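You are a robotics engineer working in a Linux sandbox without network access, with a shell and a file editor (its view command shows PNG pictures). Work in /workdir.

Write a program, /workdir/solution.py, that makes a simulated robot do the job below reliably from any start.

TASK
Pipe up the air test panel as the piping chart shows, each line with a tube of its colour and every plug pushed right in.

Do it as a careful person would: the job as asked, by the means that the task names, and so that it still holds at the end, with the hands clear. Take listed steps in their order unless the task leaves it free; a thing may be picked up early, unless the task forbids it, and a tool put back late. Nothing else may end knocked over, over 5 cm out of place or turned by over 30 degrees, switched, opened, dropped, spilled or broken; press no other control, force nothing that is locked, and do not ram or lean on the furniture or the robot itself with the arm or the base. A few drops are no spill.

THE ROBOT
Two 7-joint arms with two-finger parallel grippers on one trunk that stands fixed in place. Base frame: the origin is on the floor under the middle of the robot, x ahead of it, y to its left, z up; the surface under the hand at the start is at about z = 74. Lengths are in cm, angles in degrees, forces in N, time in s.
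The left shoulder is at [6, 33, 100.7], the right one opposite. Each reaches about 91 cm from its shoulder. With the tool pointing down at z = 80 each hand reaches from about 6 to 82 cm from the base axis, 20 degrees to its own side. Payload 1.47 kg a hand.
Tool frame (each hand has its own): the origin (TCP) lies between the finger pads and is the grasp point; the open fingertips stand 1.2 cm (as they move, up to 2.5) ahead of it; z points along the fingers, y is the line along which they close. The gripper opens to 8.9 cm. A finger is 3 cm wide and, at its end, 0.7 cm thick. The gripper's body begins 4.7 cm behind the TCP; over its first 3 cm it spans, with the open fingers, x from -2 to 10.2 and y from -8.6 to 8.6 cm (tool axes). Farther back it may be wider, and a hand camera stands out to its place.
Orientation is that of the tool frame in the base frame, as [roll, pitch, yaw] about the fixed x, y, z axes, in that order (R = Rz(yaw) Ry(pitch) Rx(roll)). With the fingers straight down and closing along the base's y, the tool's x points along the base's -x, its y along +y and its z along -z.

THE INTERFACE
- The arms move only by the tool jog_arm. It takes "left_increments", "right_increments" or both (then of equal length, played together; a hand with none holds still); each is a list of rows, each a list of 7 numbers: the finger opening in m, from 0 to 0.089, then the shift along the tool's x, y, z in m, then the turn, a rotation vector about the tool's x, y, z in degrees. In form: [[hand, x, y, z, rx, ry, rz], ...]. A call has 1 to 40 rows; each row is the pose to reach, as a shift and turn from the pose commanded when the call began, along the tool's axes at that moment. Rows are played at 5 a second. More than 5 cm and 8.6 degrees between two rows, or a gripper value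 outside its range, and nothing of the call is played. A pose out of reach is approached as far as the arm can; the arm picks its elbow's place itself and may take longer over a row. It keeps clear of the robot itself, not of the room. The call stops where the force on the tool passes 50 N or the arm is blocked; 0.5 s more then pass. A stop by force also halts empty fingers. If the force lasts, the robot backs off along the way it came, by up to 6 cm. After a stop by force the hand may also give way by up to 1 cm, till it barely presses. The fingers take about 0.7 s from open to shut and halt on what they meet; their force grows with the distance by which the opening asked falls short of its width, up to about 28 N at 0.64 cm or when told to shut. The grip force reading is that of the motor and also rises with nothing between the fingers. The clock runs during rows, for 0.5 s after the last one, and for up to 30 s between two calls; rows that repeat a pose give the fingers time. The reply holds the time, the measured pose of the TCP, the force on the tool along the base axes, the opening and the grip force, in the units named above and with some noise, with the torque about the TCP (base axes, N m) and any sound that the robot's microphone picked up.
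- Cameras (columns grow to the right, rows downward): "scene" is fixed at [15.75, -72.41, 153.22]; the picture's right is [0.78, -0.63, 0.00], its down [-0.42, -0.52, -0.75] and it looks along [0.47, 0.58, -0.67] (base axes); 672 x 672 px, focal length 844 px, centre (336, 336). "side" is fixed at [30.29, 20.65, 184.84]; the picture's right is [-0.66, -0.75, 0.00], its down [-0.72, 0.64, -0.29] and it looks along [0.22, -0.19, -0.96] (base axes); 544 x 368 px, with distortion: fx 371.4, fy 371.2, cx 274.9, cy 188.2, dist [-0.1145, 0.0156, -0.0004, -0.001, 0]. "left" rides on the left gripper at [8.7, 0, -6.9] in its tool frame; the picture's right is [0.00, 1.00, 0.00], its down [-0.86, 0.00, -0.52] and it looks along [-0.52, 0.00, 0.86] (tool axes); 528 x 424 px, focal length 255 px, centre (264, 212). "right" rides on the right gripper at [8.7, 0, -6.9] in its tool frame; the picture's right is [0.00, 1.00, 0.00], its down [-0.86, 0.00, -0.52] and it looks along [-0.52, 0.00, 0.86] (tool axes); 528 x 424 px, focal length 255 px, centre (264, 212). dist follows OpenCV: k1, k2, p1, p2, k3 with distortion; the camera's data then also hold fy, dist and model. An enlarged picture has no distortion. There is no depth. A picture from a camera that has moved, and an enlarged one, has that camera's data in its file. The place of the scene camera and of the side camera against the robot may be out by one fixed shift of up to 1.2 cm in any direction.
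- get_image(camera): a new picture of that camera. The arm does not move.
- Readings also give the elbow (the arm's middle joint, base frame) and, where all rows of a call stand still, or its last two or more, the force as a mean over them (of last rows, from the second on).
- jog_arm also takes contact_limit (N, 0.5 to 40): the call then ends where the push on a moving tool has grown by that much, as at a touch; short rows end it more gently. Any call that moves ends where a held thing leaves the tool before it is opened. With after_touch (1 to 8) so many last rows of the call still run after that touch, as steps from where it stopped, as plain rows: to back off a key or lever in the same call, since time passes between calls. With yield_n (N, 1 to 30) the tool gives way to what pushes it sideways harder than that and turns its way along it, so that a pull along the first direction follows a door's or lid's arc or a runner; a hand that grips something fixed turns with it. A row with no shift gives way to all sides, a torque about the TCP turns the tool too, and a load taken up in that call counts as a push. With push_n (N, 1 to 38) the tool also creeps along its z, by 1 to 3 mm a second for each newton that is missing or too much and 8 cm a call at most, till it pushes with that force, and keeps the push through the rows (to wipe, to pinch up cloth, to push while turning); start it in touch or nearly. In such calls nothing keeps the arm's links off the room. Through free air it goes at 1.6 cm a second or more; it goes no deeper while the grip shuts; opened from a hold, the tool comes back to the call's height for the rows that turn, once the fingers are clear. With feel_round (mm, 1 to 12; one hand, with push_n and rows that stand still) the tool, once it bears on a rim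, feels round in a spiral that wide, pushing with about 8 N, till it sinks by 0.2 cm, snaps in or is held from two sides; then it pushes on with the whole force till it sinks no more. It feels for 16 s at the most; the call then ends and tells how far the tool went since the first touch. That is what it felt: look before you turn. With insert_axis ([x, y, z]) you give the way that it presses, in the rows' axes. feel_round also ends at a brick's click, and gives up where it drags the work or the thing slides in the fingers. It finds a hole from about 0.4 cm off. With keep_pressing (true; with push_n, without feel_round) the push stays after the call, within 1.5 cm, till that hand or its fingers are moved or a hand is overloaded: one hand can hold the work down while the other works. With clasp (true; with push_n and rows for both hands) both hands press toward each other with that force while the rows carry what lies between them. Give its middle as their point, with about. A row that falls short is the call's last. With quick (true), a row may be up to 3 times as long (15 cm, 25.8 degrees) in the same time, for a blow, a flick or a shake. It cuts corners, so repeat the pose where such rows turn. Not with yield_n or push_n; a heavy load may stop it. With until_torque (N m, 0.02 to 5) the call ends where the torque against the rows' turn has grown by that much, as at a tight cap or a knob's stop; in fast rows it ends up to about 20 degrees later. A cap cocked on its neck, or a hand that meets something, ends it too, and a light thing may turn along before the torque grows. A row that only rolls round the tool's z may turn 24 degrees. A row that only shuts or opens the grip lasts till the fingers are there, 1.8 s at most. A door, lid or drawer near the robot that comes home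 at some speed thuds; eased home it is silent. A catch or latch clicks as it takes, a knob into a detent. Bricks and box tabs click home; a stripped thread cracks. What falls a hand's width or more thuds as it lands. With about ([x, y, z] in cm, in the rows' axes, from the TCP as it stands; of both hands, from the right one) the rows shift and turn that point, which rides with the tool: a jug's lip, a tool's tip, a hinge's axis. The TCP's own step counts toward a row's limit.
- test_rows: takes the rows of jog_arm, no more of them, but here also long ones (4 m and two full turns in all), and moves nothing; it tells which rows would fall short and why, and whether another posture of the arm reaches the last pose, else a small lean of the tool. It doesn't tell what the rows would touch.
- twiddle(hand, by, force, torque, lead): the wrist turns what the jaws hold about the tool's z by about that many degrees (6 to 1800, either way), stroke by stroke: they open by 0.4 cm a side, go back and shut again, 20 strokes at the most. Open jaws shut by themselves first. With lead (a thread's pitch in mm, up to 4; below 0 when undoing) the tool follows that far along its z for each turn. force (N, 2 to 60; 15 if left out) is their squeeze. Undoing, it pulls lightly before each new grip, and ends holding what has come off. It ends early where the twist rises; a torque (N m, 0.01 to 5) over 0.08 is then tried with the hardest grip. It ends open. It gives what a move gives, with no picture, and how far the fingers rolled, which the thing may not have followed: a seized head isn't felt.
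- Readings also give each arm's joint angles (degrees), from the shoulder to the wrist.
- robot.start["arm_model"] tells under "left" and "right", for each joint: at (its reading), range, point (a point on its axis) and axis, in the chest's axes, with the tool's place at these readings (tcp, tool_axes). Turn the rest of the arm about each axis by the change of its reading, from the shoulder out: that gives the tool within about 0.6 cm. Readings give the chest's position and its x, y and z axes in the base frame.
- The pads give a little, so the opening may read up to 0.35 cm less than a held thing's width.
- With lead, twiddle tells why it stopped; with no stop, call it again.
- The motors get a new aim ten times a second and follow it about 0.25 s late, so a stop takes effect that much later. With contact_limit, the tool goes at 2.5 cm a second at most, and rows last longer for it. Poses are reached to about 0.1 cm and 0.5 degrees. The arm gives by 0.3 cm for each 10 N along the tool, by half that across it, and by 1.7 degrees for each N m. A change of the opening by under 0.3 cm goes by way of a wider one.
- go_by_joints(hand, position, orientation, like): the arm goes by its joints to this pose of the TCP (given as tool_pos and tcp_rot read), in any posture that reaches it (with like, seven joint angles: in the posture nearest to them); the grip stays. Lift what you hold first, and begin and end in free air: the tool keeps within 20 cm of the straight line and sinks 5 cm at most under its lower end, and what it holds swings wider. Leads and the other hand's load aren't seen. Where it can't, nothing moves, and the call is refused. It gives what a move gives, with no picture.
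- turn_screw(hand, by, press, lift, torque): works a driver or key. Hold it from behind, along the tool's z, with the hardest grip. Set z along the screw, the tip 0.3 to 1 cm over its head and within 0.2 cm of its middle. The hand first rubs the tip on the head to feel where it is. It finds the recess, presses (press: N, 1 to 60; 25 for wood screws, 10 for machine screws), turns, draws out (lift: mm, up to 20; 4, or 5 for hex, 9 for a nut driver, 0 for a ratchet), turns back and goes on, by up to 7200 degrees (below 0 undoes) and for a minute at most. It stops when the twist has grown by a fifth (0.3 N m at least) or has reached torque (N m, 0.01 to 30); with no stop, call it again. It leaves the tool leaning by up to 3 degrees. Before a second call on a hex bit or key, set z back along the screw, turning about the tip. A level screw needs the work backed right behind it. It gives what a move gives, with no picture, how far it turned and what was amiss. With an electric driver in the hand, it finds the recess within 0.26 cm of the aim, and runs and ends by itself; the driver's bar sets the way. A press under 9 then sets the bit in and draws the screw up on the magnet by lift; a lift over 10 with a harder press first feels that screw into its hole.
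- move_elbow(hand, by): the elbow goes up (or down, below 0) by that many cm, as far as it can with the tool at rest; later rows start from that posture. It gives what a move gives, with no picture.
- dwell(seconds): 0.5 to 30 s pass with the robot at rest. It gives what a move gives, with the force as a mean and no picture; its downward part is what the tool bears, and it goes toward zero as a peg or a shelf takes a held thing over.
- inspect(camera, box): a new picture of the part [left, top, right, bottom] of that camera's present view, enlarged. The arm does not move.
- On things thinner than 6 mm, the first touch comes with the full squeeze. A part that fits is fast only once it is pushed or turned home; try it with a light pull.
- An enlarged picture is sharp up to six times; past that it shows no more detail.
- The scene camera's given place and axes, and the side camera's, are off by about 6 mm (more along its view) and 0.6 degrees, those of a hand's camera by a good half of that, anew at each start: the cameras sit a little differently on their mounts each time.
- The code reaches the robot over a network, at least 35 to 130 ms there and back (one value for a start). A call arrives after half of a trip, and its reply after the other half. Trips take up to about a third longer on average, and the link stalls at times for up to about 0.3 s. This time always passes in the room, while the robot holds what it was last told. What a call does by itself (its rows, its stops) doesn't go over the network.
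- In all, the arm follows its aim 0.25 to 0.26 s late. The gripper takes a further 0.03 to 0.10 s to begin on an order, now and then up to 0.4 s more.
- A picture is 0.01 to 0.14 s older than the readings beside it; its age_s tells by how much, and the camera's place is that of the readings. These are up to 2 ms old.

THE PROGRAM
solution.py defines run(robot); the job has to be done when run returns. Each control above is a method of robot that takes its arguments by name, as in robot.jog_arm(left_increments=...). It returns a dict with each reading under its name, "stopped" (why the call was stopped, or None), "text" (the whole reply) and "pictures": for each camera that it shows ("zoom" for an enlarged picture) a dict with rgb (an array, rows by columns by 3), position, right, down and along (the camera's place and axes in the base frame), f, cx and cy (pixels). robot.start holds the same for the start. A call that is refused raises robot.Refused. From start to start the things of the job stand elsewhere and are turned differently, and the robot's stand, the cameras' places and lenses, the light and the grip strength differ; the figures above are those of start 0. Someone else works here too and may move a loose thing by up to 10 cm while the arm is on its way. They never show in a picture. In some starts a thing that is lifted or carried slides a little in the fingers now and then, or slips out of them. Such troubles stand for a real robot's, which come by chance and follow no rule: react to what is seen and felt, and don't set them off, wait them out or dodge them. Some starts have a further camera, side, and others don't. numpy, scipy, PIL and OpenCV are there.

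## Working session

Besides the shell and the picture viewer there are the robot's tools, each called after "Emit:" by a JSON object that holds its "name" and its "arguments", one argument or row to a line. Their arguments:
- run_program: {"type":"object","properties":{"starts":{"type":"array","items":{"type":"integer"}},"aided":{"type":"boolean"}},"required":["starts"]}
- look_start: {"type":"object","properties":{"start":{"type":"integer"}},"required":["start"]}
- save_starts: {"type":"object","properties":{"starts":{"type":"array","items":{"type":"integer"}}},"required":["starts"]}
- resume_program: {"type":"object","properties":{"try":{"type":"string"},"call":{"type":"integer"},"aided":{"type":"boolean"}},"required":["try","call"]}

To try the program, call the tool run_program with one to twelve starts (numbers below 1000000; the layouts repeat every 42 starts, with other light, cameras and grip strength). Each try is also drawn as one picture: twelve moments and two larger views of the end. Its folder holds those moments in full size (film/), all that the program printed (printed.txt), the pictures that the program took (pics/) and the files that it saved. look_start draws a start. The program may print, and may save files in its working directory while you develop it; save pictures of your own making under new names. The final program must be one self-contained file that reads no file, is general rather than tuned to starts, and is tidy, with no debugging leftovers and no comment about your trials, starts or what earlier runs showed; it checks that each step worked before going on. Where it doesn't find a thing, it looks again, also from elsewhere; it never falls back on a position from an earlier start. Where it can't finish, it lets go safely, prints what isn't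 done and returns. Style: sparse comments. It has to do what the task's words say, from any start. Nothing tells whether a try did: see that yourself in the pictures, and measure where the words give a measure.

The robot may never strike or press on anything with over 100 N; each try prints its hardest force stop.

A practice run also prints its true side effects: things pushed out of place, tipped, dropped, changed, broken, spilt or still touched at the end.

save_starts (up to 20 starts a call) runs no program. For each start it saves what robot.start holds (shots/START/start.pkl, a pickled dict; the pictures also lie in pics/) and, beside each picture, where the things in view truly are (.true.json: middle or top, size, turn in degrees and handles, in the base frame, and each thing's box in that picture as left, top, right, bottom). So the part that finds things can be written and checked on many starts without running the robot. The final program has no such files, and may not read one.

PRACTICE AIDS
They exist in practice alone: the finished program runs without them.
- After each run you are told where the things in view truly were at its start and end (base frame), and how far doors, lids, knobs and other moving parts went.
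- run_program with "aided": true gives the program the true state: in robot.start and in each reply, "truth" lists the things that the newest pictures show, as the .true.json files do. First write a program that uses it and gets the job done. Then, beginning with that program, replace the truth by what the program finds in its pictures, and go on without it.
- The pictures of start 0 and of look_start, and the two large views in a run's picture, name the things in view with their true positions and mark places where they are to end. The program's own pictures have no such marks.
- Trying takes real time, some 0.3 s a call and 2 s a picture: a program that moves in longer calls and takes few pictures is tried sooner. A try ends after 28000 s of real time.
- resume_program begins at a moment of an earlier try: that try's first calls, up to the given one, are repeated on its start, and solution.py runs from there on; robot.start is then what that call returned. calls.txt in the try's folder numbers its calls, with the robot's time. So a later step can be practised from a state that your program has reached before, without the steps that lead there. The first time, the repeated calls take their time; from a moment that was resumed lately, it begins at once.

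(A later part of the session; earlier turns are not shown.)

```bash
cd /workdir && ls && wc -l src/*.py && cat src/a_base.py
```

```text
__pycache__
exp
mk
old
pics
py
runs
shots
solution.py
src
start0
w
  313 src/a_base.py
  160 src/b_panel.py
  338 src/c_sight.py
  290 src/d_grip.py
  516 src/e_job.py
 1617 total
"""Pipes up the air test panel. Lengths are in cm, angles in degrees, forces in N."""
from collections import Counter
from contextlib import suppress
from functools import lru_cache
from itertools import islice, product

import cv2
import numpy as np
from scipy.ndimage import gaussian_filter
from scipy.optimize import least_squares
from scipy.spatial import cKDTree
from scipy.spatial.transform import Rotation
import pickle, time, traceback  #DBG
np.set_printoptions(precision=2, suppress=True, linewidth=200, legacy='1.25')  #DBG
LOG = []  #DBG
def log(*a):  #DBG
    if LOG: print(*a, file=LOG[0], flush=True)  #DBG

# The piping chart, and the ports by their distance to the right of the regulator's.
CHART = (
    ("black", "REGULATOR OUT", "VALVE IN"),
    ("white", "PRESS UP", "VALVE A"),
    ("blue", "PRESS DOWN", "VALVE B"),
    ("white", "VALVE C", "GATE OPEN"),
    ("blue", "VALVE D", "GATE SHUT"),
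    ("red", "VALVE E", "EJECTOR AIR"),
    ("yellow", "CUP", "EJECTOR VAC"),
)
PORTS = {
    "REGULATOR OUT": 0.0, "PRESS DOWN": 9.0, "PRESS UP": 20.0, "VALVE IN": 28.5, "VALVE A": 32.9,
    "VALVE B": 37.3, "VALVE C": 41.7, "VALVE D": 46.1, "VALVE E": 50.5, "CUP": 57.0,
    "GATE SHUT": 63.0, "GATE OPEN": 70.0, "EJECTOR VAC": 76.0, "EJECTOR AIR": 80.5,
}
COLOURS = ("black", "white", "blue", "red", "yellow")
MATERIALS = COLOURS + ("metal",)
TABLE_Z, TABLE_DEPTH, WALL = 74.0, 33.0, -20.0
PORT_HEIGHT, ARCH_HEIGHT, CARRY_HEIGHT, HANG_HEIGHT = 4.8, 4.2, 8.0, 38.0

# A plug along its axis, from the middle of its coloured sleeve: collar, sleeve, metal stem.
REAR, SLEEVE, TIP = -1.7, 1.3, 2.9
COLLAR_R, SLEEVE_R, STEM_R, TUBE_R = 0.62, 0.7, 0.4, 0.3
RADII = {"sleeve": SLEEVE_R, "stem": STEM_R, "tube": TUBE_R}
TUBE_LENGTH, LEG = 39.5, 20.0  # a tube keeps its U shape; LEG reaches from a plug's middle to the bend

FINGER_REACH, FINGER_HALF_WIDTH, FINGER_THICK, WIDE_OPEN = 2.5, 1.5, 0.7, 8.9
CAMERA_PLACE = np.array([8.7, 0.0, -6.9])
CAMERA_AXES = np.array([[0, 1, 0], [-0.856, 0, -0.517], [-0.517, 0, 0.856]]).T
CLEAR_BOX = np.array([120, 0, 408, 232])  # the part of a hand camera's view that the fingers leave free
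TILT, MOST_YAW = 15.0, 125.0
UP = np.array([0.0, 0.0, 1.0])


class Stuck(Exception):
    """The job cannot go on."""


# ---------------------------------------------------------------- geometry

def vec(*values):
    return np.array(values, float)


def norm(v):
    return np.linalg.norm(v, axis=-1)


def unit(v):
    return v / (norm(v)[..., None] + 1e-12)


def ramp(x, low, high):
    return np.clip((x - low) / (high - low), 0, 1)


def wrap(angle):
    return (angle + 180) % 360 - 180


def mesh(*ranges):
    return np.stack(np.meshgrid(*ranges, indexing="ij"), -1).astype(float)


def disc(radius):
    return cv2.getStructuringElement(cv2.MORPH_ELLIPSE, (2 * int(radius) + 1,) * 2)


def direction(yaw, pitch=0.0):
    yaw, pitch = np.broadcast_arrays(np.radians(yaw), np.radians(pitch))
    return np.stack([np.cos(yaw) * np.cos(pitch), np.sin(yaw) * np.cos(pitch), np.sin(pitch)], -1)


def bearing(v):
    return np.degrees(np.arctan2(v[1], v[0]))


def distance(cloud, points):
    """How far each point is from the nearest one of a cloud, seen from above."""
    return np.minimum(cKDTree(cloud[:, :2]).query(points[..., :2], distance_upper_bound=8)[0], 8)


def euler(order, angles):
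    return Rotation.from_euler(order, angles, degrees=True).as_matrix()


def turn_of(matrix):
    return Rotation.from_matrix(matrix).as_rotvec(degrees=True)


def turned(rotvec):
    return Rotation.from_rotvec(rotvec, degrees=True).as_matrix()


def heading_axes(yaw, pitch=0.0):
    """Columns: ahead, left and up of something that points this way."""
    return euler("yz", [-pitch, yaw])


def attitude(yaw=0.0, tilt=TILT, roll=0.0):
    """Fingers down and leaning ahead by tilt; at roll 0 the camera is on the leading side."""
    return heading_axes(yaw, tilt) @ np.diag([1.0, -1, -1]) @ euler("z", roll)


def climb(score, start, moves):
    """The nearest peak of score, reached by ever finer combinations of these moves."""
    moves = mesh(*[(0, -1, 1)] * len(moves)).reshape(-1, len(moves)) @ moves
    for scale in (1, 0.4, 0.16):
        for _ in range(8):
            best = score(start + scale * moves).argmax()
            start = start + scale * moves[best]
            if best == 0:
                break
    return start


def sample(image, pixels, outside=0.0):
    pixels = np.asarray(pixels, np.float32) - 0.5
    shape = pixels.shape[:-1]
    flat = pixels.reshape(-1, 2)
    grid = np.resize(flat, (-(-len(flat) // 256), 256, 2))
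    out = cv2.remap(image, grid[..., 0], grid[..., 1], cv2.INTER_LINEAR,
                    borderMode=cv2.BORDER_CONSTANT, borderValue=(outside,) * 4)
    return out.reshape(-1, *image.shape[2:])[:len(flat)].reshape(shape + image.shape[2:])


class View:
    """A picture with its camera; mount is the camera's offset from where it is said to be."""

    def __init__(self, picture, mount=np.zeros(6)):
        self.rgb = picture["rgb"]
        self.f = picture["f"]
        self.centre = vec(picture["cx"], picture["cy"])
        self.said = (np.array(picture["position"], float),
                     np.array([picture[k] for k in ("right", "down", "along")], float).T)
        self.remount(mount)

    def remount(self, mount):
        place, axes = self.said
        self.place = place + axes @ mount[:3]
        self.axes = axes @ turned(mount[3:])

    def depth(self, points):
        return (points - self.place) @ self.axes[:, 2]

    def project(self, points):
        local = (np.asarray(points) - self.place) @ self.axes
        return self.centre + self.f * local[..., :2] / np.maximum(local[..., 2:], 0.1)

    def shows(self, points, margin=0):
        pixels = self.project(points)
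        return ((pixels > margin) & (pixels < vec(*self.rgb.shape[1::-1]) - margin)).all(-1)

    def on_level(self, pixels, z):
        """Where the rays through these pixels meet a level plane."""
        rays = (pixels - self.centre) / self.f @ self.axes[:, :2].T + self.axes[:, 2]
        return self.place + rays * (z - self.place[2]) / np.minimum(rays[..., 2:], -0.01)


# ---------------------------------------------------------------- arms

class Hand:
    def __init__(self, robot, side):
        self.robot, self.side = robot, side
        self.sign = 1 if side == "left" else -1
        self.shoulder = vec(6, 33 * self.sign, 100.7)
        self.mount, self.wall = np.zeros(6), np.inf
        self.heard = ""
        self.read(robot.start)
        self.rebase()
        self.opening = min(self.gap, WIDE_OPEN)

    def read(self, reply):
        side = self.side
        self.pos = vec(*reply[side + "_tool_pos"])
        self.rot = euler("xyz", reply[side + "_tcp_rot"])
        self.gap = reply[side + "_finger_gap"]
        self.force = vec(*reply.get(side + "_mean force", reply[side + "_contact_force"]))
        self.elbow = vec(*reply[side + "_elbow"])
        self.stopped = reply["stopped"]
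        self.heard += str(reply.get("heard") or "")
        self.reply = reply  #DBG
        extra = {k: str(v)[:160] for k, v in reply.items() if v is not None and not k.startswith(('left_', 'right_', 'chest', 'left joints', 'right joints', 'stopped in', 'text', 'pictures', 'clock', 'truth', 'arm_model', 'stops so', 'hardest'))}  #DBG
        log('    .', reply['clock'], side[0], self.pos, reply[side + '_tcp_rot'], 'F', self.force, 'gap', self.gap, 'el', self.elbow[1], np.round(reply[side + '_joint angles']).astype(int), ('EXTRA ' + str(extra)) if extra else '')  #DBG

    def rebase(self):
        self.aim_pos, self.aim_rot = self.pos.copy(), self.rot.copy()

    def follow(self, poses, opening=None, step=3.0, hold=0, free=True, **options):
        """Jogs through (position, rotation) poses; False if the arm was stopped on the way."""
        if opening is not None:
            self.opening = opening
        path, (pos, rot) = [], (self.aim_pos, self.aim_rot)
        for to_pos, to_rot in poses:
            turn = turn_of(to_rot @ rot.T)
            count = int(max(norm(to_pos - pos) / step, norm(turn) / 7.5)) + 1
            path += [(pos + (to_pos - pos) * k / count, turned(turn * k / count) @ rot)
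                     for k in range(1, count + 1)]
            pos, rot = to_pos, to_rot
        path += path[-1:] * hold
        while path:
            count = self.safe_rows(path[:40])
            part, path = path[:count], path[count:]
            rows = [[self.opening / 100, *((p - self.aim_pos) @ self.aim_rot / 100),
                     *turn_of(self.aim_rot.T @ r)] for p, r in part]
            options[self.side + "_increments"] = np.array(rows).tolist()
            self.read(self.robot.jog_arm(**options))
            self.aim_pos, self.aim_rot = part[-1]
            short = (norm(self.pos - self.aim_pos) > 0.5
                     or norm(turn_of(self.rot.T @ self.aim_rot)) > 1.5)
            if self.stopped or (free and short):
                self.rebase()
            if self.stopped:
                return False
        return True

    def safe_rows(self, path):
        """Raises an elbow that leans toward the wall, and tells how far to go before checking it again."""
        ways = vec(*(norm((self.wrist(*pose) - self.wrist(self.pos, self.rot))[:2]) for pose in path))
        for _ in range(3):
            if ways.max() > 3 and self.elbow[1] > max(self.wall - 15, self.shoulder[1] + 5):
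                log('   ELBOW', self.wall - self.elbow[1])  #DBG
                self.read(self.robot.move_elbow(hand=self.side, by=5))
        beyond = ways > max((self.wall - self.elbow[1] - 8) / 0.7, 4)
        return max(beyond.argmax(), 1) if beyond.any() else len(path)

    def move(self, pos=None, rot=None, **options):
        pose = (self.aim_pos if pos is None else pos, self.aim_rot if rot is None else rot)
        return self.follow([pose], **options)

    def pinch(self, opening):
        """Closes in small steps, so that nothing is wedged under a finger with a jerk."""
        gaps = np.linspace(self.opening, opening, int((self.opening - opening) / 0.35) + 1)[1:]
        rows = [[float(gap) / 100, 0, 0, 0, 0, 0, 0] for gap in (*gaps, opening)]
        self.opening = opening
        self.read(self.robot.jog_arm(**{self.side + "_increments": rows}))
        if self.stopped:
            self.rebase()

    def wrist(self, pos, rot):
        return pos - 24.7 * rot[:, 2] - self.shoulder

    def stretch(self, pos, rot):
        """The share of the arm's reach that this pose takes."""
        return norm(self.wrist(pos, rot)) / 69.5

    def reaches(self, pos, rot):
        """Not too far, and not so near that the elbow would fold out to the wall on the left."""
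        wrist = self.wrist(pos, rot)
        return self.stretch(pos, rot) < 1 and wrist[0] > 11 and norm(wrist[:2]) > 21 + 8 * ramp(-wrist[1], 0, 20)

    def within_reach(self, pos, rot):
        """This pose, drawn level toward the shoulder if the arm is too short for it."""
        while self.stretch(pos, rot) > 0.995:
            pos = pos - 0.5 * unit(self.wrist(pos, rot) * vec(1, 1, 0))
        return pos, rot

    def travel(self, pos, rot):
        """An empty hand's long move through free air, ending with the elbow upright."""
        swing = bearing(self.wrist(pos, rot))
        like = [-self.sign * swing, 10, 0, 125, 0, 35, self.sign * wrap(bearing(rot[:, 0]) - swing)]
        try:
            self.read(self.robot.go_by_joints(
                hand=self.side, position=pos.tolist(), like=[float(a) for a in like],
                orientation=Rotation.from_matrix(rot).as_euler("xyz", degrees=True).tolist()))
            self.rebase()
        except self.robot.Refused:
            log('travel refused', pos, traceback.format_exc()[-300:])  #DBG
            self.move(pos, rot)
        if self.stopped and norm(self.pos - pos) > 3:
            raise Stuck(f"the {self.side} arm was held up on its way")

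    def camera_pose(self, place, rot):
        """The tool pose that puts the camera at this place."""
        return place - rot @ CAMERA_PLACE, rot

    def picture(self, box=None):
        if box is None:
            reply = self.robot.get_image(camera=self.side)
        else:
            reply = self.robot.inspect(camera=self.side, box=[int(round(b)) for b in box])
        self.heard += str(reply.get("heard") or "")
        if reply.get('heard'): log('EXTRA in picture', reply['heard'])  #DBG
        view = View(next(iter(reply["pictures"].values())), self.mount)
        Hand.count = getattr(Hand, 'count', 0) + 1; view.n = Hand.count; view.truth = reply.get('truth')  #DBG
        if LOG: pickle.dump(dict(n=view.n, side=self.side, mount=self.mount, gap=self.gap, pos=self.pos, rot=self.rot, truth=view.truth, tag=traceback.extract_stack()[-4:-1].__repr__()), LOG[1]); LOG[1].flush()  #DBG
        return view

    def look_at(self, point, zoom):
        local = ((point - self.pos) @ self.rot - CAMERA_PLACE) @ CAMERA_AXES - self.mount[:3]
        half = vec(264, 212)
        middle = np.clip(half + 255 * local[:2] / local[2], half / zoom, 2 * half - half / zoom)
        return self.picture([*(middle - half / zoom), *(middle + half / zoom)])
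```

```bash
cd /workdir && cat src/d_grip.py
```

```text
# ---------------------------------------------------------------- what is in the way

class Line:
    """A line of the chart, with its ports from left to right."""

    def __init__(self, panel, colour, *ports):
        self.panel, self.colour, self.ports = panel, colour, ports
        self.left, self.right = (PORTS[port] for port in ports)
        self.filled, self.rests, self.lower_end = [], [], None
        half, angles = (self.right - self.left) / 2, np.linspace(0, np.pi, 60)
        depth = np.sqrt((TUBE_LENGTH / 2) ** 2 - (1.15 * half) ** 2)
        self.arch = panel.before(self.left + half - half * np.cos(angles), 3 + depth * np.sin(angles), ARCH_HEIGHT)

    @property
    def done(self):
        return len(self.filled) == 2

    def encloses(self, points):
        """Whether these points lie between the panel and the line's tube, once that is piped."""
        along, back, _ = self.panel.local(points)
        arch_along, arch_back, _ = self.panel.local(self.arch)
        return back < np.interp(along, np.sort(arch_along), arch_back, -np.inf, -np.inf)

    def seated(self, port):
        pose = np.r_[self.panel.before(PORTS[port], SLEEVE, PORT_HEIGHT), self.panel.yaw, 0]
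        return Plug(self.colour, pose, port=port)


class Move:
    """A loose plug and the port that it is to go into."""

    # Ways to lay a hanging tube down, as (along, back, turn) from its first port toward its second:
    # the held plug high up, the held plug low down, and the free plug as it comes to lie.
    LAYS = (((9, 7, 10), (8, 11, 60), (15, 14.5, 68)),
            ((8, 3, -15), (12, 8, 5), (16.5, 11, 52)),
            ((1.5, 3, -50), (7, 5, 0), (13.5, 7.2, 38)))

    def __init__(self, plug, line, port):
        self.plug, self.line, self.port = plug, line, port
        self.side = 1 if port == line.ports[1] else -1
        self.first, self.lay = not line.filled, 0

    def landings(self):
        """For each way to lay the tube, points along the plug at its free end."""
        panel = self.line.panel
        along, back, turn = np.transpose([lies for *_, lies in self.LAYS])
        middles = panel.before(PORTS[self.port] - self.side * along, back, 0)
        return middles[:, None] + direction(panel.yaw + self.side * turn)[:, None] * vec(-1.5, 0, 1.5)[:, None]


class Plan:
    """What lies on the table and what hangs over it, as points."""

    # Corners of the fingers, their linkage and the camera, in the tool frame.
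    HULL = np.concatenate([mesh(x, y, [z]).reshape(-1, 3) for x, y, z in (
        ((-1.5, 1.5), (-2.3, 2.3), FINGER_REACH), ((-1.5, 1.5), (-3.6, 3.6), -1.5),
        ((-2, 2), (-6.6, 0, 6.6), -4.2), ((-4, 4), (-7, 7), -7), ((6, 8, 10.2), (-3, 3), -4.7))])

    def __init__(self, sight, lines):
        self.sight, self.panel = sight, sight.panel
        self.done = [line for line in lines if line.done]
        self.looks = []
        traced = []
        for line in self.done:
            left, right = (line.seated(port) for port in line.ports)
            cost, path = sight.trace(left, [right], ARCH_HEIGHT)[1][0]
            log('   arch', line.ports, round(cost, 1))  #DBG
            if cost < 15:
                line.arch = path
                traced.append(line)
        for line in traced:
            sight.pass_over(line.arch, TUBE_R, [sight.view_of(line.arch[0])], line.colour)
        seated = [line.seated(port) for line in lines for port in line.filled]
        for plug in seated:
            sight.pass_over(np.array([plug.point(SLEEVE), plug.point(REAR + SLEEVE_R)]), SLEEVE_R, sight.views)
        self.stubs = np.reshape([plug.point(ahead) for plug in seated for ahead in np.arange(-6, 1.1, 0.5)], (-1, 3))
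        self.fixed = np.concatenate([self.stubs] + [line.arch for line in self.done])
        grid = self.panel.before(*mesh(np.arange(WALL + 1, 100, 0.25), np.arange(0, TABLE_DEPTH, 0.25)).T, 0.5)
        self.clouds = {name: np.concatenate([grid[sight.share(name, grid) > 0.5]]
                                            + [line.arch for line in self.done if line.colour == name] * 4)
                       for name in MATERIALS}

    def add_look(self, close, centre):
        self.looks.append(centre)
        for name, new in close.clouds().items():
            old = self.clouds[name]
            new = new[self.panel.local(new)[1] > 0]
            self.clouds[name] = np.r_[old[norm((old - centre)[:, :2]) > 8], new[norm((new - centre)[:, :2]) < 8]]

    def looked_at(self, point):
        return any(norm((point - centre)[:2]) < 5.5 for centre in self.looks)

    def clutter(self):
        return np.concatenate(list(self.clouds.values()))

    def onto_tube(self, colour, point):
        """The middle of the tube of this colour next to a point, or None."""
        cloud = self.clouds[colour]
        for radius in (1.3, 0.7):
            near = cloud[norm((cloud - point)[:, :2]) < radius]
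            if len(near) < 5:
                return None
            point = vec(*near[:, :2].mean(0), np.median(near[:, 2]))
        return point

    def burden(self, plug, colour):
        """About how many tubes of another colour lie over the plug's; those near the plug count for more."""
        points = np.linspace(plug.tube[:-1], plug.tube[1:], 3, endpoint=False)
        weights = 1 + 3 * ramp(np.arange(points.shape[1]), 16, 6)
        return (colour != plug.colour) * ramp(self.sight.share(colour, points), 0.4, 0.8).mean(0) @ weights

    def allows(self, hand, pos, rot):
        """Whether the hand can be here, clear of the panel, of the wall and of what is plugged in."""
        along, back, height = self.panel.local(pos + self.HULL @ rot.T)
        skyline = np.select([along < WALL + 2, back < -14, back < -3.2, back < -0.7, back < 0.3], [99, 40, 11.8, 7.4, 6], -1)
        x, y, z = ((self.stubs - pos) @ rot).T
        give = 1.2 * np.maximum(self.panel.local(self.stubs)[1] - 3, 0) - 0.6
        width = np.interp(z, (-4.2, -1.5, FINGER_REACH), (6.6, 3.6, 2.3))
        pressed = (abs(x) < 2) & (abs(y) < width - give) & (z < FINGER_REACH + SLEEVE_R)
        return hand.reaches(pos, rot) and (height > skyline).all() and not pressed.any()


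# ---------------------------------------------------------------- where to take hold

class Grip:
    """A way to take hold of a plug by its sleeve, its stem or its tube, so far ahead of its middle."""

    HOVER = 1.7
    SIDESTEPS = mesh(np.arange(-5, 5.1, 0.5), np.arange(-5, 5.1, 0.5), [0]).reshape(-1, 3)

    def __init__(self, plan, hand, part, ahead, point, yaw, tilt=0.0, pitch=0.0):
        self.hand, self.part, self.ahead, self.point, self.yaw, self.tilt = hand, part, ahead, point, yaw, tilt
        self.radius = RADII[part]
        self.rot = attitude(yaw, tilt + pitch)
        self.entry, self.target, self.rest = np.zeros(3), None, None

        depth = 0.65 + 0.02 * abs(pitch) if part == "sleeve" else 1.0
        around = (plan.clutter() - point) @ heading_axes(yaw)
        around = around[(norm(around[:, :2]) < 8) & (around[:, 2] > -depth - 0.15)]
        lean = 0.6 * np.tan(np.radians(tilt)) * np.maximum(around[:, 2], 0)
        around[:, 0] -= np.clip(around[:, 0], -lean, 0)
        self.overhead = around[around[:, 2] > 2.5]
        beside = around[(around[:, 2] <= 2.5) & (abs(around[:, 0]) < FINGER_HALF_WIDTH + 0.1), 1]
        gaps = np.outer([1, -1], beside) - self.radius
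        rooms = vec(*(np.sort(np.r_[gap[gap > 0.3], 2, 2, 2])[2] - 0.05 for gap in gaps))
        left, right = np.clip(rooms - FINGER_THICK - 0.15, 0.2, 0.75)
        self.opening = 2 * self.radius + left + right
        self.cost = 12 * np.maximum(FINGER_THICK + 0.3 - rooms, 0).sum() + 0.3 * (1.5 - left - right)
        self.rooms = rooms  #DBG

        rise = FINGER_HALF_WIDTH * np.sin(np.radians(tilt))
        ends = point + heading_axes(yaw, pitch) @ vec(0, (left - right) / 2, rise - depth)
        ends[2] = max(ends[2], plan.panel.table + 0.1 + FINGER_HALF_WIDTH * abs(self.rot[2, 0]))
        self.pos = ends - FINGER_REACH * self.rot[:, 2]
        self.cost += (abs(yaw) / 200 + tilt / 50 + hand.stretch(self.pos, self.rot)
                      + 2 * ramp(-hand.sign * point[1], 0, 25))
        if abs(yaw) > MOST_YAW or not plan.allows(hand, self.pos, self.rot):
            self.cost = np.inf

    def find_entry(self, plan):
        """Finds where fingers and plug can pass between the tubes that hang overhead."""
        x, y, _ = np.moveaxis(self.overhead - self.SIDESTEPS[:, None], -1, 0)
        hit = (abs(x) < FINGER_HALF_WIDTH + 0.5) & (abs(y) < self.radius + FINGER_THICK + 0.3)
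        if self.part == "sleeve":
            hit |= (x > 0) & (x < TIP + 0.5 - self.ahead) & (abs(y) < STEM_R + 0.4)
        steps = norm(self.SIDESTEPS)
        costs = 0.6 * steps + 3 * ramp(steps, 1.5, 3) + 12 * ramp(hit.sum(1), 1, 12)
        for k in np.argsort(costs)[:60]:
            self.entry = heading_axes(self.yaw) @ self.SIDESTEPS[k]
            if plan.allows(self.hand, self.pos + self.entry + self.HOVER * UP, self.rot):
                self.cost += costs[k]
                return
        self.cost = np.inf

    def __repr__(self):  #DBG
        return f'<{self.part} {"shift" if self.target else "DIRECT"} {self.hand.side} {self.point} y{self.yaw:.0f} t{self.tilt} open{self.opening:.1f} a{self.ahead:.1f} rooms{self.rooms} entry{self.entry[:2]} c{self.cost:.1f}>'  #DBG


def cheapest(grips, finish, failed):
    """The best of some grips, to whose costs finish adds, or None."""
    best, least = None, np.inf
    for grip in grips:
        grip.cost += 3 * sum(norm(grip.point - spot) < 1.5 for spot in failed)
    for grip in sorted(grips, key=lambda grip: grip.cost)[:20]:
        if grip.cost < least:
            finish(grip)
        if grip.cost < least:
            best, least = grip, grip.cost
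    return best


def direct_grip(plan, hands, move, failed):
    """The best grip with which the plug can be plugged in."""
    plug, panel, grips = move.plug, plan.panel, []
    for hand, tilt, (ahead, cost) in product(hands, (TILT, 22.0, 30.0), ((-0.3, 0), (-0.8, 0.6))):
        if hand.reaches(panel.port(move.port) + vec(-2, 0, 2), attitude(panel.yaw, tilt)):
            ahead += 0.02 * (tilt - TILT)
            grips.append(Grip(plan, hand, "sleeve", ahead, plug.point(ahead), plug.yaw, tilt, plug.pitch))
            grips[-1].cost += cost + 2 * ramp(-hand.sign * panel.port(move.port)[1], 0, 25)
    return cheapest(grips, lambda grip: grip.find_entry(plan), failed)


def shifting_grip(plan, hands, move, failed, unseen_cost):
    """The best grip with which the plug can be drawn to a better place, with the pose to go to."""
    plug, grips = move.plug, []
    places = [("sleeve", -0.3, plug.point(-0.3), plug.yaw), ("stem", 3.1, plug.point(3.1), plug.yaw)]
    tube = [plan.onto_tube(plug.colour, point) for point in plug.tube[:32]]
    for k in range(2, len(tube) - 2, 2):
        if all(point is not None for point in tube[k - 2:k + 3]):
            places.append(("tube", REAR - 0.7 * k - 0.4, np.mean(tube[k - 1:k + 3], 0), bearing(tube[k - 1] - tube[k + 2])))
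    for (part, ahead, point, heading), hand, turn in product(places, hands, (0, 180)):
        for tilt in (0.0,) if part == "tube" else (0.0, TILT, 28.0):
            grip = Grip(plan, hand, part, ahead, point, wrap(heading + turn), tilt)
            grip.cost += 0.1 * abs(ahead) + (0 if plan.looked_at(point) else unseen_cost)
            grip.cost += 4 * ramp(distance(plan.fixed, point), 3.5, 1.5)
            grips.append(grip)
    rests = Rests(plan, move)

    def finish(grip):
        grip.find_entry(plan)
        rests.aim(grip, grip.point + grip.entry)

    return cheapest(grips, finish, failed)


class Rests:
    """Spots and headings in which a plug might be laid, and what speaks against each."""

    def __init__(self, plan, move):
        self.plan, self.plug = plan, move.plug
        plug, panel = move.plug, plan.panel
        along, back, turn = mesh(np.arange(-6, 87, 1.5), np.arange(6, 22, 1.5), range(-75, 76, 15)).reshape(-1, 3).T
        self.spots, self.headings = panel.before(along, back, SLEEVE_R), panel.yaw + turn
        clutter = plan.clutter()
        own = np.r_[plug.tube[:20], [plug.point(ahead) for ahead in np.arange(REAR, TIP, 0.5)]]
        clutter = clutter[distance(own, clutter) > 0.9]
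        body = self.spots + np.multiply.outer([-1.5, 0, 1.5], direction(self.headings))
        self.costs = (6 * ramp(distance(clutter, body).min(0), 3.5, 0.8) + abs(turn) / 90
                      + 5 * ramp(distance(plan.fixed, body).min(0), 4.5, 1.5)
                      + 4 * ramp(distance(plan.stubs, self.spots), 6, 3))
        for spot in move.line.rests + [plug.middle]:
            self.costs += 4 * (norm(self.spots - spot) < 2.5)
        bends = self.spots - LEG * direction(self.headings)
        self.seated = None if move.first else move.line.seated(move.line.filled[0])
        if self.seated:
            # With one end plugged in, the tube springs back unless it is left close to its own shape.
            self.costs += 8 * ramp(norm((bends - self.seated.point(-LEG - 2))[:, :2]), 2.5, 8)
            self.costs += 6 * ramp(abs(-move.side * turn - 40), 15, 40)
        else:
            self.costs += norm(bends - plug.point(-LEG)) / 15 + sum(line.encloses(self.spots) for line in plan.done)

    def crowding(self, grip):
        """The two ends of a tube part only where the held one is moved away from the other."""
        plug, mate = self.plug, self.plug.mate
        if self.seated or not mate:
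            return 0
        across = unit(plug.axes[:, 1] + mate.axes[:, 1])
        gap = (plug.middle - mate.middle) @ across
        gains = (self.spots - plug.middle) @ across * np.sign(gap)
        if grip.part == "tube" and plug.crosses_mate():
            gains = np.minimum(gains, 0)
        return 6 * ramp(abs(gap) + gains, 5, 2.5)

    def aim(self, grip, start):
        """Gives the grip the best pose to lay the plug down in, coming from start, and adds its cost."""
        plan, plug = self.plan, self.plug
        turns = wrap(self.headings - plug.yaw)
        arm = grip.point - plug.middle
        goals = self.spots + norm(arm[:2]) * direction(bearing(arm) + turns)
        ways = np.linspace(start if start[2] < plan.panel.table + PORT_HEIGHT else goals, goals, 9)[1:]
        sideways = abs((self.spots - plug.middle) @ plug.axes[:, 1])
        totals = (self.costs + norm(goals - start) / 8 + abs(turns) / 60
                  + self.crowding(grip) + 0.5 * sideways * ramp(-grip.ahead, 5, 16)
                  + 12 * ramp(distance(plan.fixed, ways).min(0), 3, 1)
                  + 6 * ramp(plan.panel.local(goals)[1], TABLE_DEPTH - 2, TABLE_DEPTH + 4)
                  + 100 * (abs(grip.yaw + turns) > MOST_YAW))
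        if self.seated:
            slack = TUBE_LENGTH - REAR + grip.ahead - norm(goals - self.seated.point(REAR))
            totals += 12 * ramp(slack, 4, 0)
        for k in np.argsort(totals)[:150]:
            rot = attitude(grip.yaw + turns[k], grip.tilt)
            pos = vec(*goals[k, :2], plan.panel.table + grip.radius + 0.1) + rot @ grip.rot.T @ (grip.pos - grip.point)
            if totals[k] < 100 and plan.allows(grip.hand, pos, rot):
                grip.target, grip.rest = (pos, rot), self.spots[k]
                grip.cost += totals[k]
                grip.spot = (self.spots[k], self.headings[k], self.costs[k], totals[k])  #DBG
                return
        grip.cost = np.inf
```

```bash
cd /workdir && cat src/e_job.py | head -420
```

```text
# ---------------------------------------------------------------- handling

class Setback(Exception):
    """A step did not work; it can be tried again after a new look."""


def take(grip):
    """Comes down beside any tubes overhead, pushes them aside, and closes on the part."""
    hand, hover = grip.hand, grip.pos + grip.HOVER * UP
    above = vec(*(hover + grip.entry)[:2], max(TABLE_Z + 11, hover[2] + 3))
    if norm(turn_of(hand.rot.T @ grip.rot)) > 60 or norm(hand.pos - above) > 25:
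        hand.travel(above + 5 * UP, grip.rot)
    if norm(grip.entry) or (norm(grip.overhead[:, :2]) < 4).sum() > 3:
        hand.move(above, grip.rot, opening=0.3)
        if hand.follow([(hover + grip.entry, grip.rot), (hover, grip.rot)], step=1.0, contact_limit=14):
            hand.move(opening=grip.opening)
    else:
        hand.follow([(above, grip.rot), (hover + 0.5 * UP, grip.rot)], opening=grip.opening)
    miss = (grip.pos - hand.pos) * vec(1, 1, 0)
    if hand.stopped or norm(miss) > 0.7:
        raise Setback("the hand did not reach the plug")
    hand.move(grip.pos + miss / 2, grip.rot, step=0.3, contact_limit=7, hold=2)
    log('   down', hand.pos - grip.pos, hand.force)  #DBG
    if hand.stopped:
        hand.move(hand.pos + 0.05 * UP)
    high = hand.pos[2] - grip.pos[2]
    if high > (0.22 if grip.part == "tube" or hand.force[2] > 2 else 0.45):
        raise Setback("a finger landed on something")
    hand.pinch(2 * grip.radius - 0.35)
    log('   pinched', hand.gap)  #DBG
    check_hold(grip)
    if grip.part != "tube":
        hand.move(opening=0.0, hold=1, free=False)
    log('   gap', hand.gap)  #DBG
    check_hold(grip)
    if high > 0.25 and hand.gap < 2 * grip.radius - 0.1:
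        raise Setback("the grip is too shallow")


def check_hold(grip):
    if not -0.3 < grip.hand.gap - 2 * grip.radius < 0.2:
        raise Setback("the fingers do not hold the " + grip.part)


def release(hand, guard=6):
    """Lets go and lifts the hand clear. The fingers stay narrow until they are above all tubes."""
    hand.move(opening=max(2.6, hand.gap), hold=1)
    hand.rebase()
    care = dict(step=1.5, **({"contact_limit": guard} if guard else {}))
    for height, opening in ((TABLE_Z + 11, hand.opening), (TABLE_Z + 19, WIDE_OPEN)):
        for _ in range(4):
            if hand.move(vec(*hand.pos[:2], max(hand.pos[2], height)), opening=opening, **care):
                break
            log('   HOOKED', hand.force)  #DBG
            hand.move(hand.pos + 3 * unit(hand.force), **care)


def lead(grip, poses, limit=8):
    """Carries what is held through these poses, and stops where its tube catches."""
    arrived = grip.hand.follow(poses, step=1.0, contact_limit=limit)
    check_hold(grip)
    return arrived


def way_out(grip, lift=Grip.HOVER):
    hover = grip.pos + lift * UP
    return [(hover, grip.rot), (hover + grip.entry, grip.rot)]


def shift(grip):
    """Draws the plug, low over the table, to where it can be taken."""
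    pos, rot = grip.target
    log('   shift to', pos, grip.spot)  #DBG
    lead(grip, way_out(grip, 1.2) + [(pos + 1.2 * UP, rot)], limit=6)
    grip.hand.picture()  #DBG
    grip.hand.move(vec(*grip.hand.aim_pos[:2], pos[2]), step=0.4, contact_limit=5)
    release(grip.hand)


class Insertion:
    """Works a held plug into a port by feel."""

    SEARCH = ((0, 0), (0, 0.3), (0, -0.3), (0, 0.6), (0, -0.6), (0.25, 0), (-0.25, 0), (0, 0.9), (0, -0.9))

    def __init__(self, panel, grip, plug, port):
        self.panel, self.grip, self.hand, self.mouth = panel, grip, grip.hand, panel.port(port)
        self.tip = (plug.point(TIP) - self.hand.pos) @ self.hand.rot * vec(1, 0, 1)
        self.rot = attitude(panel.yaw, grip.tilt)
        self.snaps = self.hand.heard.count("snap")

    def pose(self, along, back, height, tilt=None):
        """The tool pose that puts the plug's tip here."""
        rot = attitude(self.panel.yaw, tilt) if tilt else self.rot
        return self.panel.before(along, back, height) - rot @ self.tip, rot

    def offset(self):
        """The tip from the port's mouth: inward, left and up."""
        return (self.hand.pos + self.hand.rot @ self.tip - self.mouth) @ self.panel.axes

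    def nudge(self, step):
        """Moves the aim a little, and returns the push on the plug."""
        hand = self.hand
        hand.move(hand.aim_pos + self.panel.axes @ step, step=0.3, hold=2, free=False)
        log('   nudge', self.offset(), hand.force, hand.gap, hand.heard[-8:])  #DBG
        check_hold(self.grip)
        return -hand.force @ self.panel.inward

    def steer(self, depth, aside, gain):
        return self.nudge((vec(depth, *aside) - self.offset()) * vec(1, gain, gain))

    def slide(self, by):
        """A step along the port that gives way to sideways force, and makes up for the arm's sag under load."""
        push, aside, up = self.hand.force @ self.panel.axes * vec(-1, 1, 1)
        return self.nudge(vec(by, aside / 50, up / 45 + 0.25 * by * ramp(abs(push), 2, 8)))

    def enter(self, aside):
        slack = self.steer(-0.35, aside, 1.0)
        for _ in range(3):
            if norm(self.offset()[1:] - aside) > 0.1 or self.offset()[0] > -0.1:
                slack = self.steer(-0.35, aside, 0.6)
        push = self.steer(0.3, aside, 0.4) - slack
        for _ in range(4):
            if push < 6.5 and self.offset()[0] < 0.65:
                push = self.steer(self.offset()[0] + 0.35, aside, 0.4) - slack
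        return self.offset()[0] > 0.55

    def snapped(self):
        return self.hand.heard.count("snap") > self.snaps

    def push_home(self):
        """Pushes till the plug snaps in, and tries it with a light pull."""
        for _ in range(9):
            push = self.slide(0.45)
            if push > (14 if self.snapped() else 24):
                break
        depth = self.offset()[0]
        for _ in range(5):
            if push > -3.5 and depth - self.offset()[0] < 0.4:
                push = self.slide(-max((push + 5) / 22, 0.15))
        log('   PUSHED snap', self.snapped(), 'depth', round(depth, 2), 'pull', round(push, 1), self.offset())  #DBG
        if depth - self.offset()[0] > 0.4 or not (self.snapped() or push <= -3.5):
            return False
        self.slide(max(-push, 0) / 20)
        return True

    def succeeds(self):
        entries = (aside for aside in self.SEARCH if self.enter(aside))
        return any(self.push_home() for _ in islice(entries, 2))


# ---------------------------------------------------------------- the job

class Piping:
    SURVEYS = ((0, 0), (10, 5), (-10, -4), (6, -5), (-6, 7), (-12, 2), (12, 0))

    def __init__(self, robot):
        self.hands = [Hand(robot, "left"), Hand(robot, "right")]
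        self.panel, self.lines = None, []
        self.failed, self.ghosts, self.silent = [], [], set()
        self.tries, self.pushes = Counter(), Counter()
        self.pops, self.doubtful = 0, False

    def work(self):
        self.panel = locate_panel(self.hands)
        self.lines = [Line(self.panel, *entry) for entry in CHART]
        self.hands[0].wall = self.panel.before(WALL, 0, 0)[1]
        pickle.dump((self.panel.origin, self.panel.yaw, [h.mount for h in self.hands]), open('panel.pkl', 'wb'))  #DBG
        fruitless = 0
        for _ in range(70):
            if self.hands[0].reply['clock'] > CAP or self.hands[1].reply['clock'] > CAP: raise Stuck('cap')  #DBG
            pops = sum(hand.heard.count("pop") for hand in self.hands)
            if self.doubtful or pops > self.pops or all(line.done for line in self.lines):
                if not self.check_ports():
                    continue
                self.pops, self.doubtful = pops, False
                if all(line.done for line in self.lines):
                    return
            plan = self.survey(fruitless)
            choice = self.choose(plan, 0.6 if fruitless < 2 else 0.4)
            fruitless = 0 if choice and self.attempt(plan, *choice) else fruitless + 1
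            if fruitless > 14:
                break
        raise Stuck("the plugs that are left could not be found or taken")

    # ------------------------------------------------------------ looking

    def survey(self, variant=0):
        """Looks over the table from above with both hands, from elsewhere for each variant."""
        aside, back = self.SURVEYS[variant % len(self.SURVEYS)]
        for hand in sorted(self.hands, key=lambda hand: hand.sign * hand.pos[1]):
            along = 39.5 - hand.sign * 22.5 + aside
            pose = hand.camera_pose(self.panel.before(along, 15.5 + back, 47), attitude(self.panel.yaw, 14 + back / 2))
            if norm(hand.pos - pose[0]) > 1:
                hand.travel(*pose)
            if hand.opening < WIDE_OPEN:
                hand.move(opening=WIDE_OPEN)
        sight = Sight([hand.picture(CLEAR_BOX) for hand in self.hands], self.panel)
        log('SURVEY', [v.n for v in sight.views], [p for l in self.lines for p in l.filled])  #DBG
        return Plan(sight, self.lines)

    def make_way(self, hand, *points):
        other = self.hands[hand.sign > 0]
        aside = vec(32, 36 * other.sign, 108)
        if min(hand.sign * (point[1] - other.pos[1]) for point in points) < 36 and norm(other.pos - aside) > 1:
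            other.travel(aside, attitude())

    def viewpoints(self, hands, point):
        """A hand and its poses for two slanting views of a point and one from straight above."""
        above = vec(*point[:2], self.panel.table + 23)
        for hand, turn, ahead in product(hands, (0, 30, -30, 60, -60, 90, -90), (-4, 4)):
            yaw = self.panel.yaw + turn
            poses = [hand.camera_pose(above + heading_axes(yaw) @ vec(x, y, 0), attitude(yaw, TILT - 2.5 * x))
                     for x, y in ((ahead, 6 * hand.sign), (ahead, -6 * hand.sign), (0, 0))]
            if all(hand.reaches(*pose) for pose in poses):
                return hand, poses
        raise Setback("no camera can get above the plug")

    def look_closely(self, plan, hand, point):
        hand, poses = self.viewpoints([hand, self.hands[hand.sign > 0]], point)
        self.make_way(hand, point)
        if norm(turn_of(hand.rot.T @ poses[0][1])) > 50 or norm(hand.pos - poses[0][0]) > 38:
            hand.travel(poses[0][0] + 3 * UP, poses[0][1])
        views = []
        for pose, pan in zip(poses, (66 * hand.sign, -66 * hand.sign, 0)):
            hand.move(*pose, opening=WIDE_OPEN, step=4.5, hold=1)
            views.insert(0, hand.picture(CLEAR_BOX + [pan, 0, pan, 0]))
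        log('CLOSE', [v.n for v in views], point)  #DBG
        close = Sight(views, self.panel)
        plan.add_look(close, point)
        return close

    def check_ports(self):
        """Looks at everything that was plugged in; False if a plug had to be pushed home again."""
        for first, last in ((0, 20), (28, 42), (46, 63), (70, 81)):
            group = [(line, port) for line in self.lines for port in line.filled if first <= PORTS[port] <= last]
            if not group:
                continue
            hand, views = self.hands[first > 42], []
            self.make_way(hand, self.panel.before(first, 0, 0), self.panel.before(last, 0, 0))
            for side, go in ((-1, hand.travel), (1, hand.move)):
                place = self.panel.before((first + last) / 2 + 4.5 * side, 2, 27)
                go(*hand.camera_pose(place, attitude(self.panel.yaw)))
                views.append(hand.picture(CLEAR_BOX - side * vec(52, 0, 52, 0)))
            sight = Sight(views, self.panel)
            for line, port in group:
                out = sight.standing_out(line.seated(port))
                if out is None:
                    log('EMPTY', port)  #DBG
                    line.filled.remove(port)
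                elif out > min(0.1 + 0.08 * self.pushes[port], 0.22) or port in self.silent:
                    self.push_again(Plan(sight, []), hand, line, port, out)
                    return False
        return True

    # ------------------------------------------------------------ choosing

    def moves(self, sight, colour, least):
        """The moves of one colour that agree with the chart and with what is plugged in."""
        lines = [line for line in self.lines if line.colour == colour and not line.done]
        begun = next((line for line in lines if line.filled), None)
        count = sum(2 - len(line.filled) for line in lines)
        if not lines:
            return []

        def credit(plug):
            doubts = sum(ghost.colour == colour and norm(ghost.middle - plug.middle) < 1.2 for ghost in self.ghosts)
            return plug.likeness + 0.2 * bool(plug.mate) - 0.25 * doubts

        loose = sorted(sight.plugs(colour), key=credit, reverse=True)[:count + 1]
        sight.pair_up(loose + ([begun.seated(begun.filled[0])] if begun else []))
        loose = [plug for plug in sorted(loose, key=credit, reverse=True)[:count] if credit(plug) > least]
        single = [plug for plug in loose if plug.mate not in loose]
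        if begun:
            ends = [plug for plug in loose if plug.mate and plug.mate.port]
            if not ends and len(loose) == count and len(single) == 1 and not single[0].mate:
                ends = single
            return [Move(plug, begun, port) for plug in ends for port in begun.ports if port not in begun.filled]
        for plug in single:
            plug.mate = None
        if len(loose) == count and len(single) == 2:
            single[0].mate, single[1].mate = single[::-1]
        moves = []
        for plug in loose:
            mine, others = ([self.panel.local(p.middle)[0] for p in loose if (p in (plug, plug.mate)) == own]
                            for own in (True, False))
            line = lines[0 if np.mean(mine) < np.mean(others if others and plug.mate else 38) else -1]
            ports = [line.ports[int(plug.is_right_end())]] if plug.mate else line.ports
            moves += [Move(plug, line, port) for port in ports]
        return moves

    def forecast(self, plan, moves):
        """A function that tells how much trouble a first end makes now and for the lines after it."""
        starts = [move for move in moves if move.first]
        loose = {move.line: move.plug for move in starts}
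        fresh = frozenset(loose)

        @lru_cache(None)
        def hindrance(move, line, piped):
            plug = move.plug
            if piped:
                room = 3.5 + 2 * ramp(self.panel.local(plug.middle)[1], 9, 5)
                return (4 * ramp(distance(line.arch, plug.middle), room, 0.8) + 1.2 * line.encloses(plug.middle)
                        + 8 * ramp(distance(line.arch, move.landings()).min(1), 4.5, 1))
            if line is move.line or line not in loose:
                return vec(0, 0.2, 0.6) / len(CHART)
            other = loose[line]
            tube = np.r_[other.tube, [end.point(1) for end in (other, other.mate) if end]]
            burden = plan.burden(plug, line.colour) if distance(tube, plug.tube).min() < 1 else 0
            return (0.6 * min(burden, 6) + 3 * ramp(distance(tube, plug.middle), 2.4, 1.5)
                    + 2.5 * ramp(distance(tube, move.landings()).min(1), 3.5, 1))

        @lru_cache(None)
        def trouble(move, waiting=fresh):
            costs = sum(hindrance(move, line, bool(line.filled) or line in fresh - waiting) for line in self.lines)
            if waiting == fresh:
                move.lay = costs.argmin()
                move.costs = costs  #DBG
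            rest = waiting - {move.line}
            return costs.min() + min((trouble(other, rest) for other in starts if other.line in rest), default=0)

        return trouble

    def is_pinned(self, plan, move):
        """Whether the tube lies crossed with this end below, so that the other would ride up on it."""
        plug, line = move.plug, move.line
        if not (move.first and plug.crosses_mate()):
            line.lower_end = None
        elif not line.lower_end:
            with suppress(Setback):
                close = self.look_closely(plan, self.hands[int(plug.middle[1] < 0)], plug.point(-3))
                ends = [Plug(end.colour, end.pose) for end in (plug, plug.mate)]
                for end, mate in zip(ends, ends[::-1]):
                    close.locate(end, plan.sight.view_of(end.middle).place)
                    end.mate = mate
                under = ends[0].lies_under_mate(plan.clouds[plug.colour])
                line.lower_end = next(port for port in line.ports if (port == move.port) == under)
                log('   lower end', line.lower_end, ends)  #DBG
        return line.lower_end == move.port

    def choose(self, plan, least):
        """The move to make next and the hand for it, or None."""
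        moves = [move for colour in COLOURS for move in self.moves(plan.sight, colour, least)]
        moves = [move for move in moves if not self.is_pinned(plan, move)]
        trouble = self.forecast(plan, moves)
        best = min((trouble(move) for move in moves if move.first), default=0)
        grips = {move: direct_grip(plan, self.hands, move, self.failed) for move in moves}
        efforts = {move: min(grip.cost, 6) if grip else 6 for move, grip in grips.items()}
        options = []
        for move, grip in grips.items():
            # What is hard at both ends of a tube seldom gets easier by waiting.
            cost = efforts[move] - 0.7 * min(efforts[other] for other in moves if other.line is move.line)
            cost += 6 * ramp(move.plug.likeness, 0.75, 0.4)
            cost += 4 * max(self.tries[move.port] - 1, 0)
            cost += trouble(move) - best + 4 * (not move.plug.mate) if move.first else -16
            options.append((cost, move, grip.hand if grip else self.hands[int(move.plug.middle[1] < 0)]))
            move.note = (round(cost, 1), move.plug, move.port, (round(trouble(move), 1), move.costs) if move.first else 0, grip)  #DBG
        for o in sorted(options, key=lambda o: o[0])[:5]: log('   option', *o[1].note)  #DBG
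        return min(options, key=lambda option: option[0])[1:] if options else None

    # ------------------------------------------------------------ acting

    def attempt(self, plan, move, hand):
        """Plugs the plug in, or lays it where it can be taken; False if neither came about."""
        log('HANDLE', hand.reply['clock'], move.plug, move.port, hand.side, 'tries', self.tries[move.port])  #DBG
        grip = None
        self.tries[move.port] += 1
        try:
            grip = self.find_grip(plan, move, hand)
            self.make_way(grip.hand, grip.point, grip.target[0] if grip.target else self.panel.port(move.port))
            take(grip)
            if grip.target:
                move.line.rests.append(grip.rest)
                move.line.lower_end = None
                shift(grip)
            else:
                self.plug_in(plan, move, grip)
            return True
        except Setback:
            log('SETBACK', traceback.format_exc().splitlines()[-1])  #DBG
            if grip:
                grip.hand.picture()  #DBG
                self.failed.append(grip.point)
                self.put_back(plan, move, grip)
            return False

    def find_grip(self, plan, move, hand):
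        plug = move.plug
        seen = Plug(plug.colour, plug.pose)
        self.look_closely(plan, hand, plug.middle).locate(plug, plan.sight.view_of(plug.middle).place)
        log('   fitted', plug, truth_near(plan.sight.view_of(seen.middle), plug.point(0.6)))  #DBG
        if plug.likeness < 0.5:
            self.ghosts.append(seen)
            raise Setback("the plug is not where it was seen")
        grip = direct_grip(plan, self.hands, move, self.failed)
        log('   direct', grip)  #DBG
        if not grip or grip.cost > 2.5 + 1.5 * self.tries[move.port]:
            other = shifting_grip(plan, self.hands, move, self.failed, 1)
            if other and not plan.looked_at(other.point):
                self.look_closely(plan, other.hand, other.point)
                other = shifting_grip(plan, self.hands, move, self.failed, np.inf)
            if other and (not grip or (other.part != "sleeve" and other.cost < grip.cost + 8)):
                grip = other
            log('   other', other)  #DBG
        log('   grip', grip)  #DBG
        if not grip:
            raise Setback("the plug cannot be gripped")
        return grip

    def plug_in(self, plan, move, grip):
        hand, along = grip.hand, PORTS[move.port]
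        insertion = Insertion(self.panel, grip, move.plug, move.port)
        self.lift(plan, move, grip, insertion)
        if move.first:
            self.lay_tube(move, hand, insertion)
        if not lead(grip, [insertion.pose(along, 2, CARRY_HEIGHT), insertion.pose(along, 1.2, PORT_HEIGHT)]):
            raise Setback("the tube caught on the way")
        held(grip.hand, 'ready', insertion.tip)  #DBG
        move.line.filled.append(move.port)
        self.doubtful = True
        if not insertion.succeeds():
```

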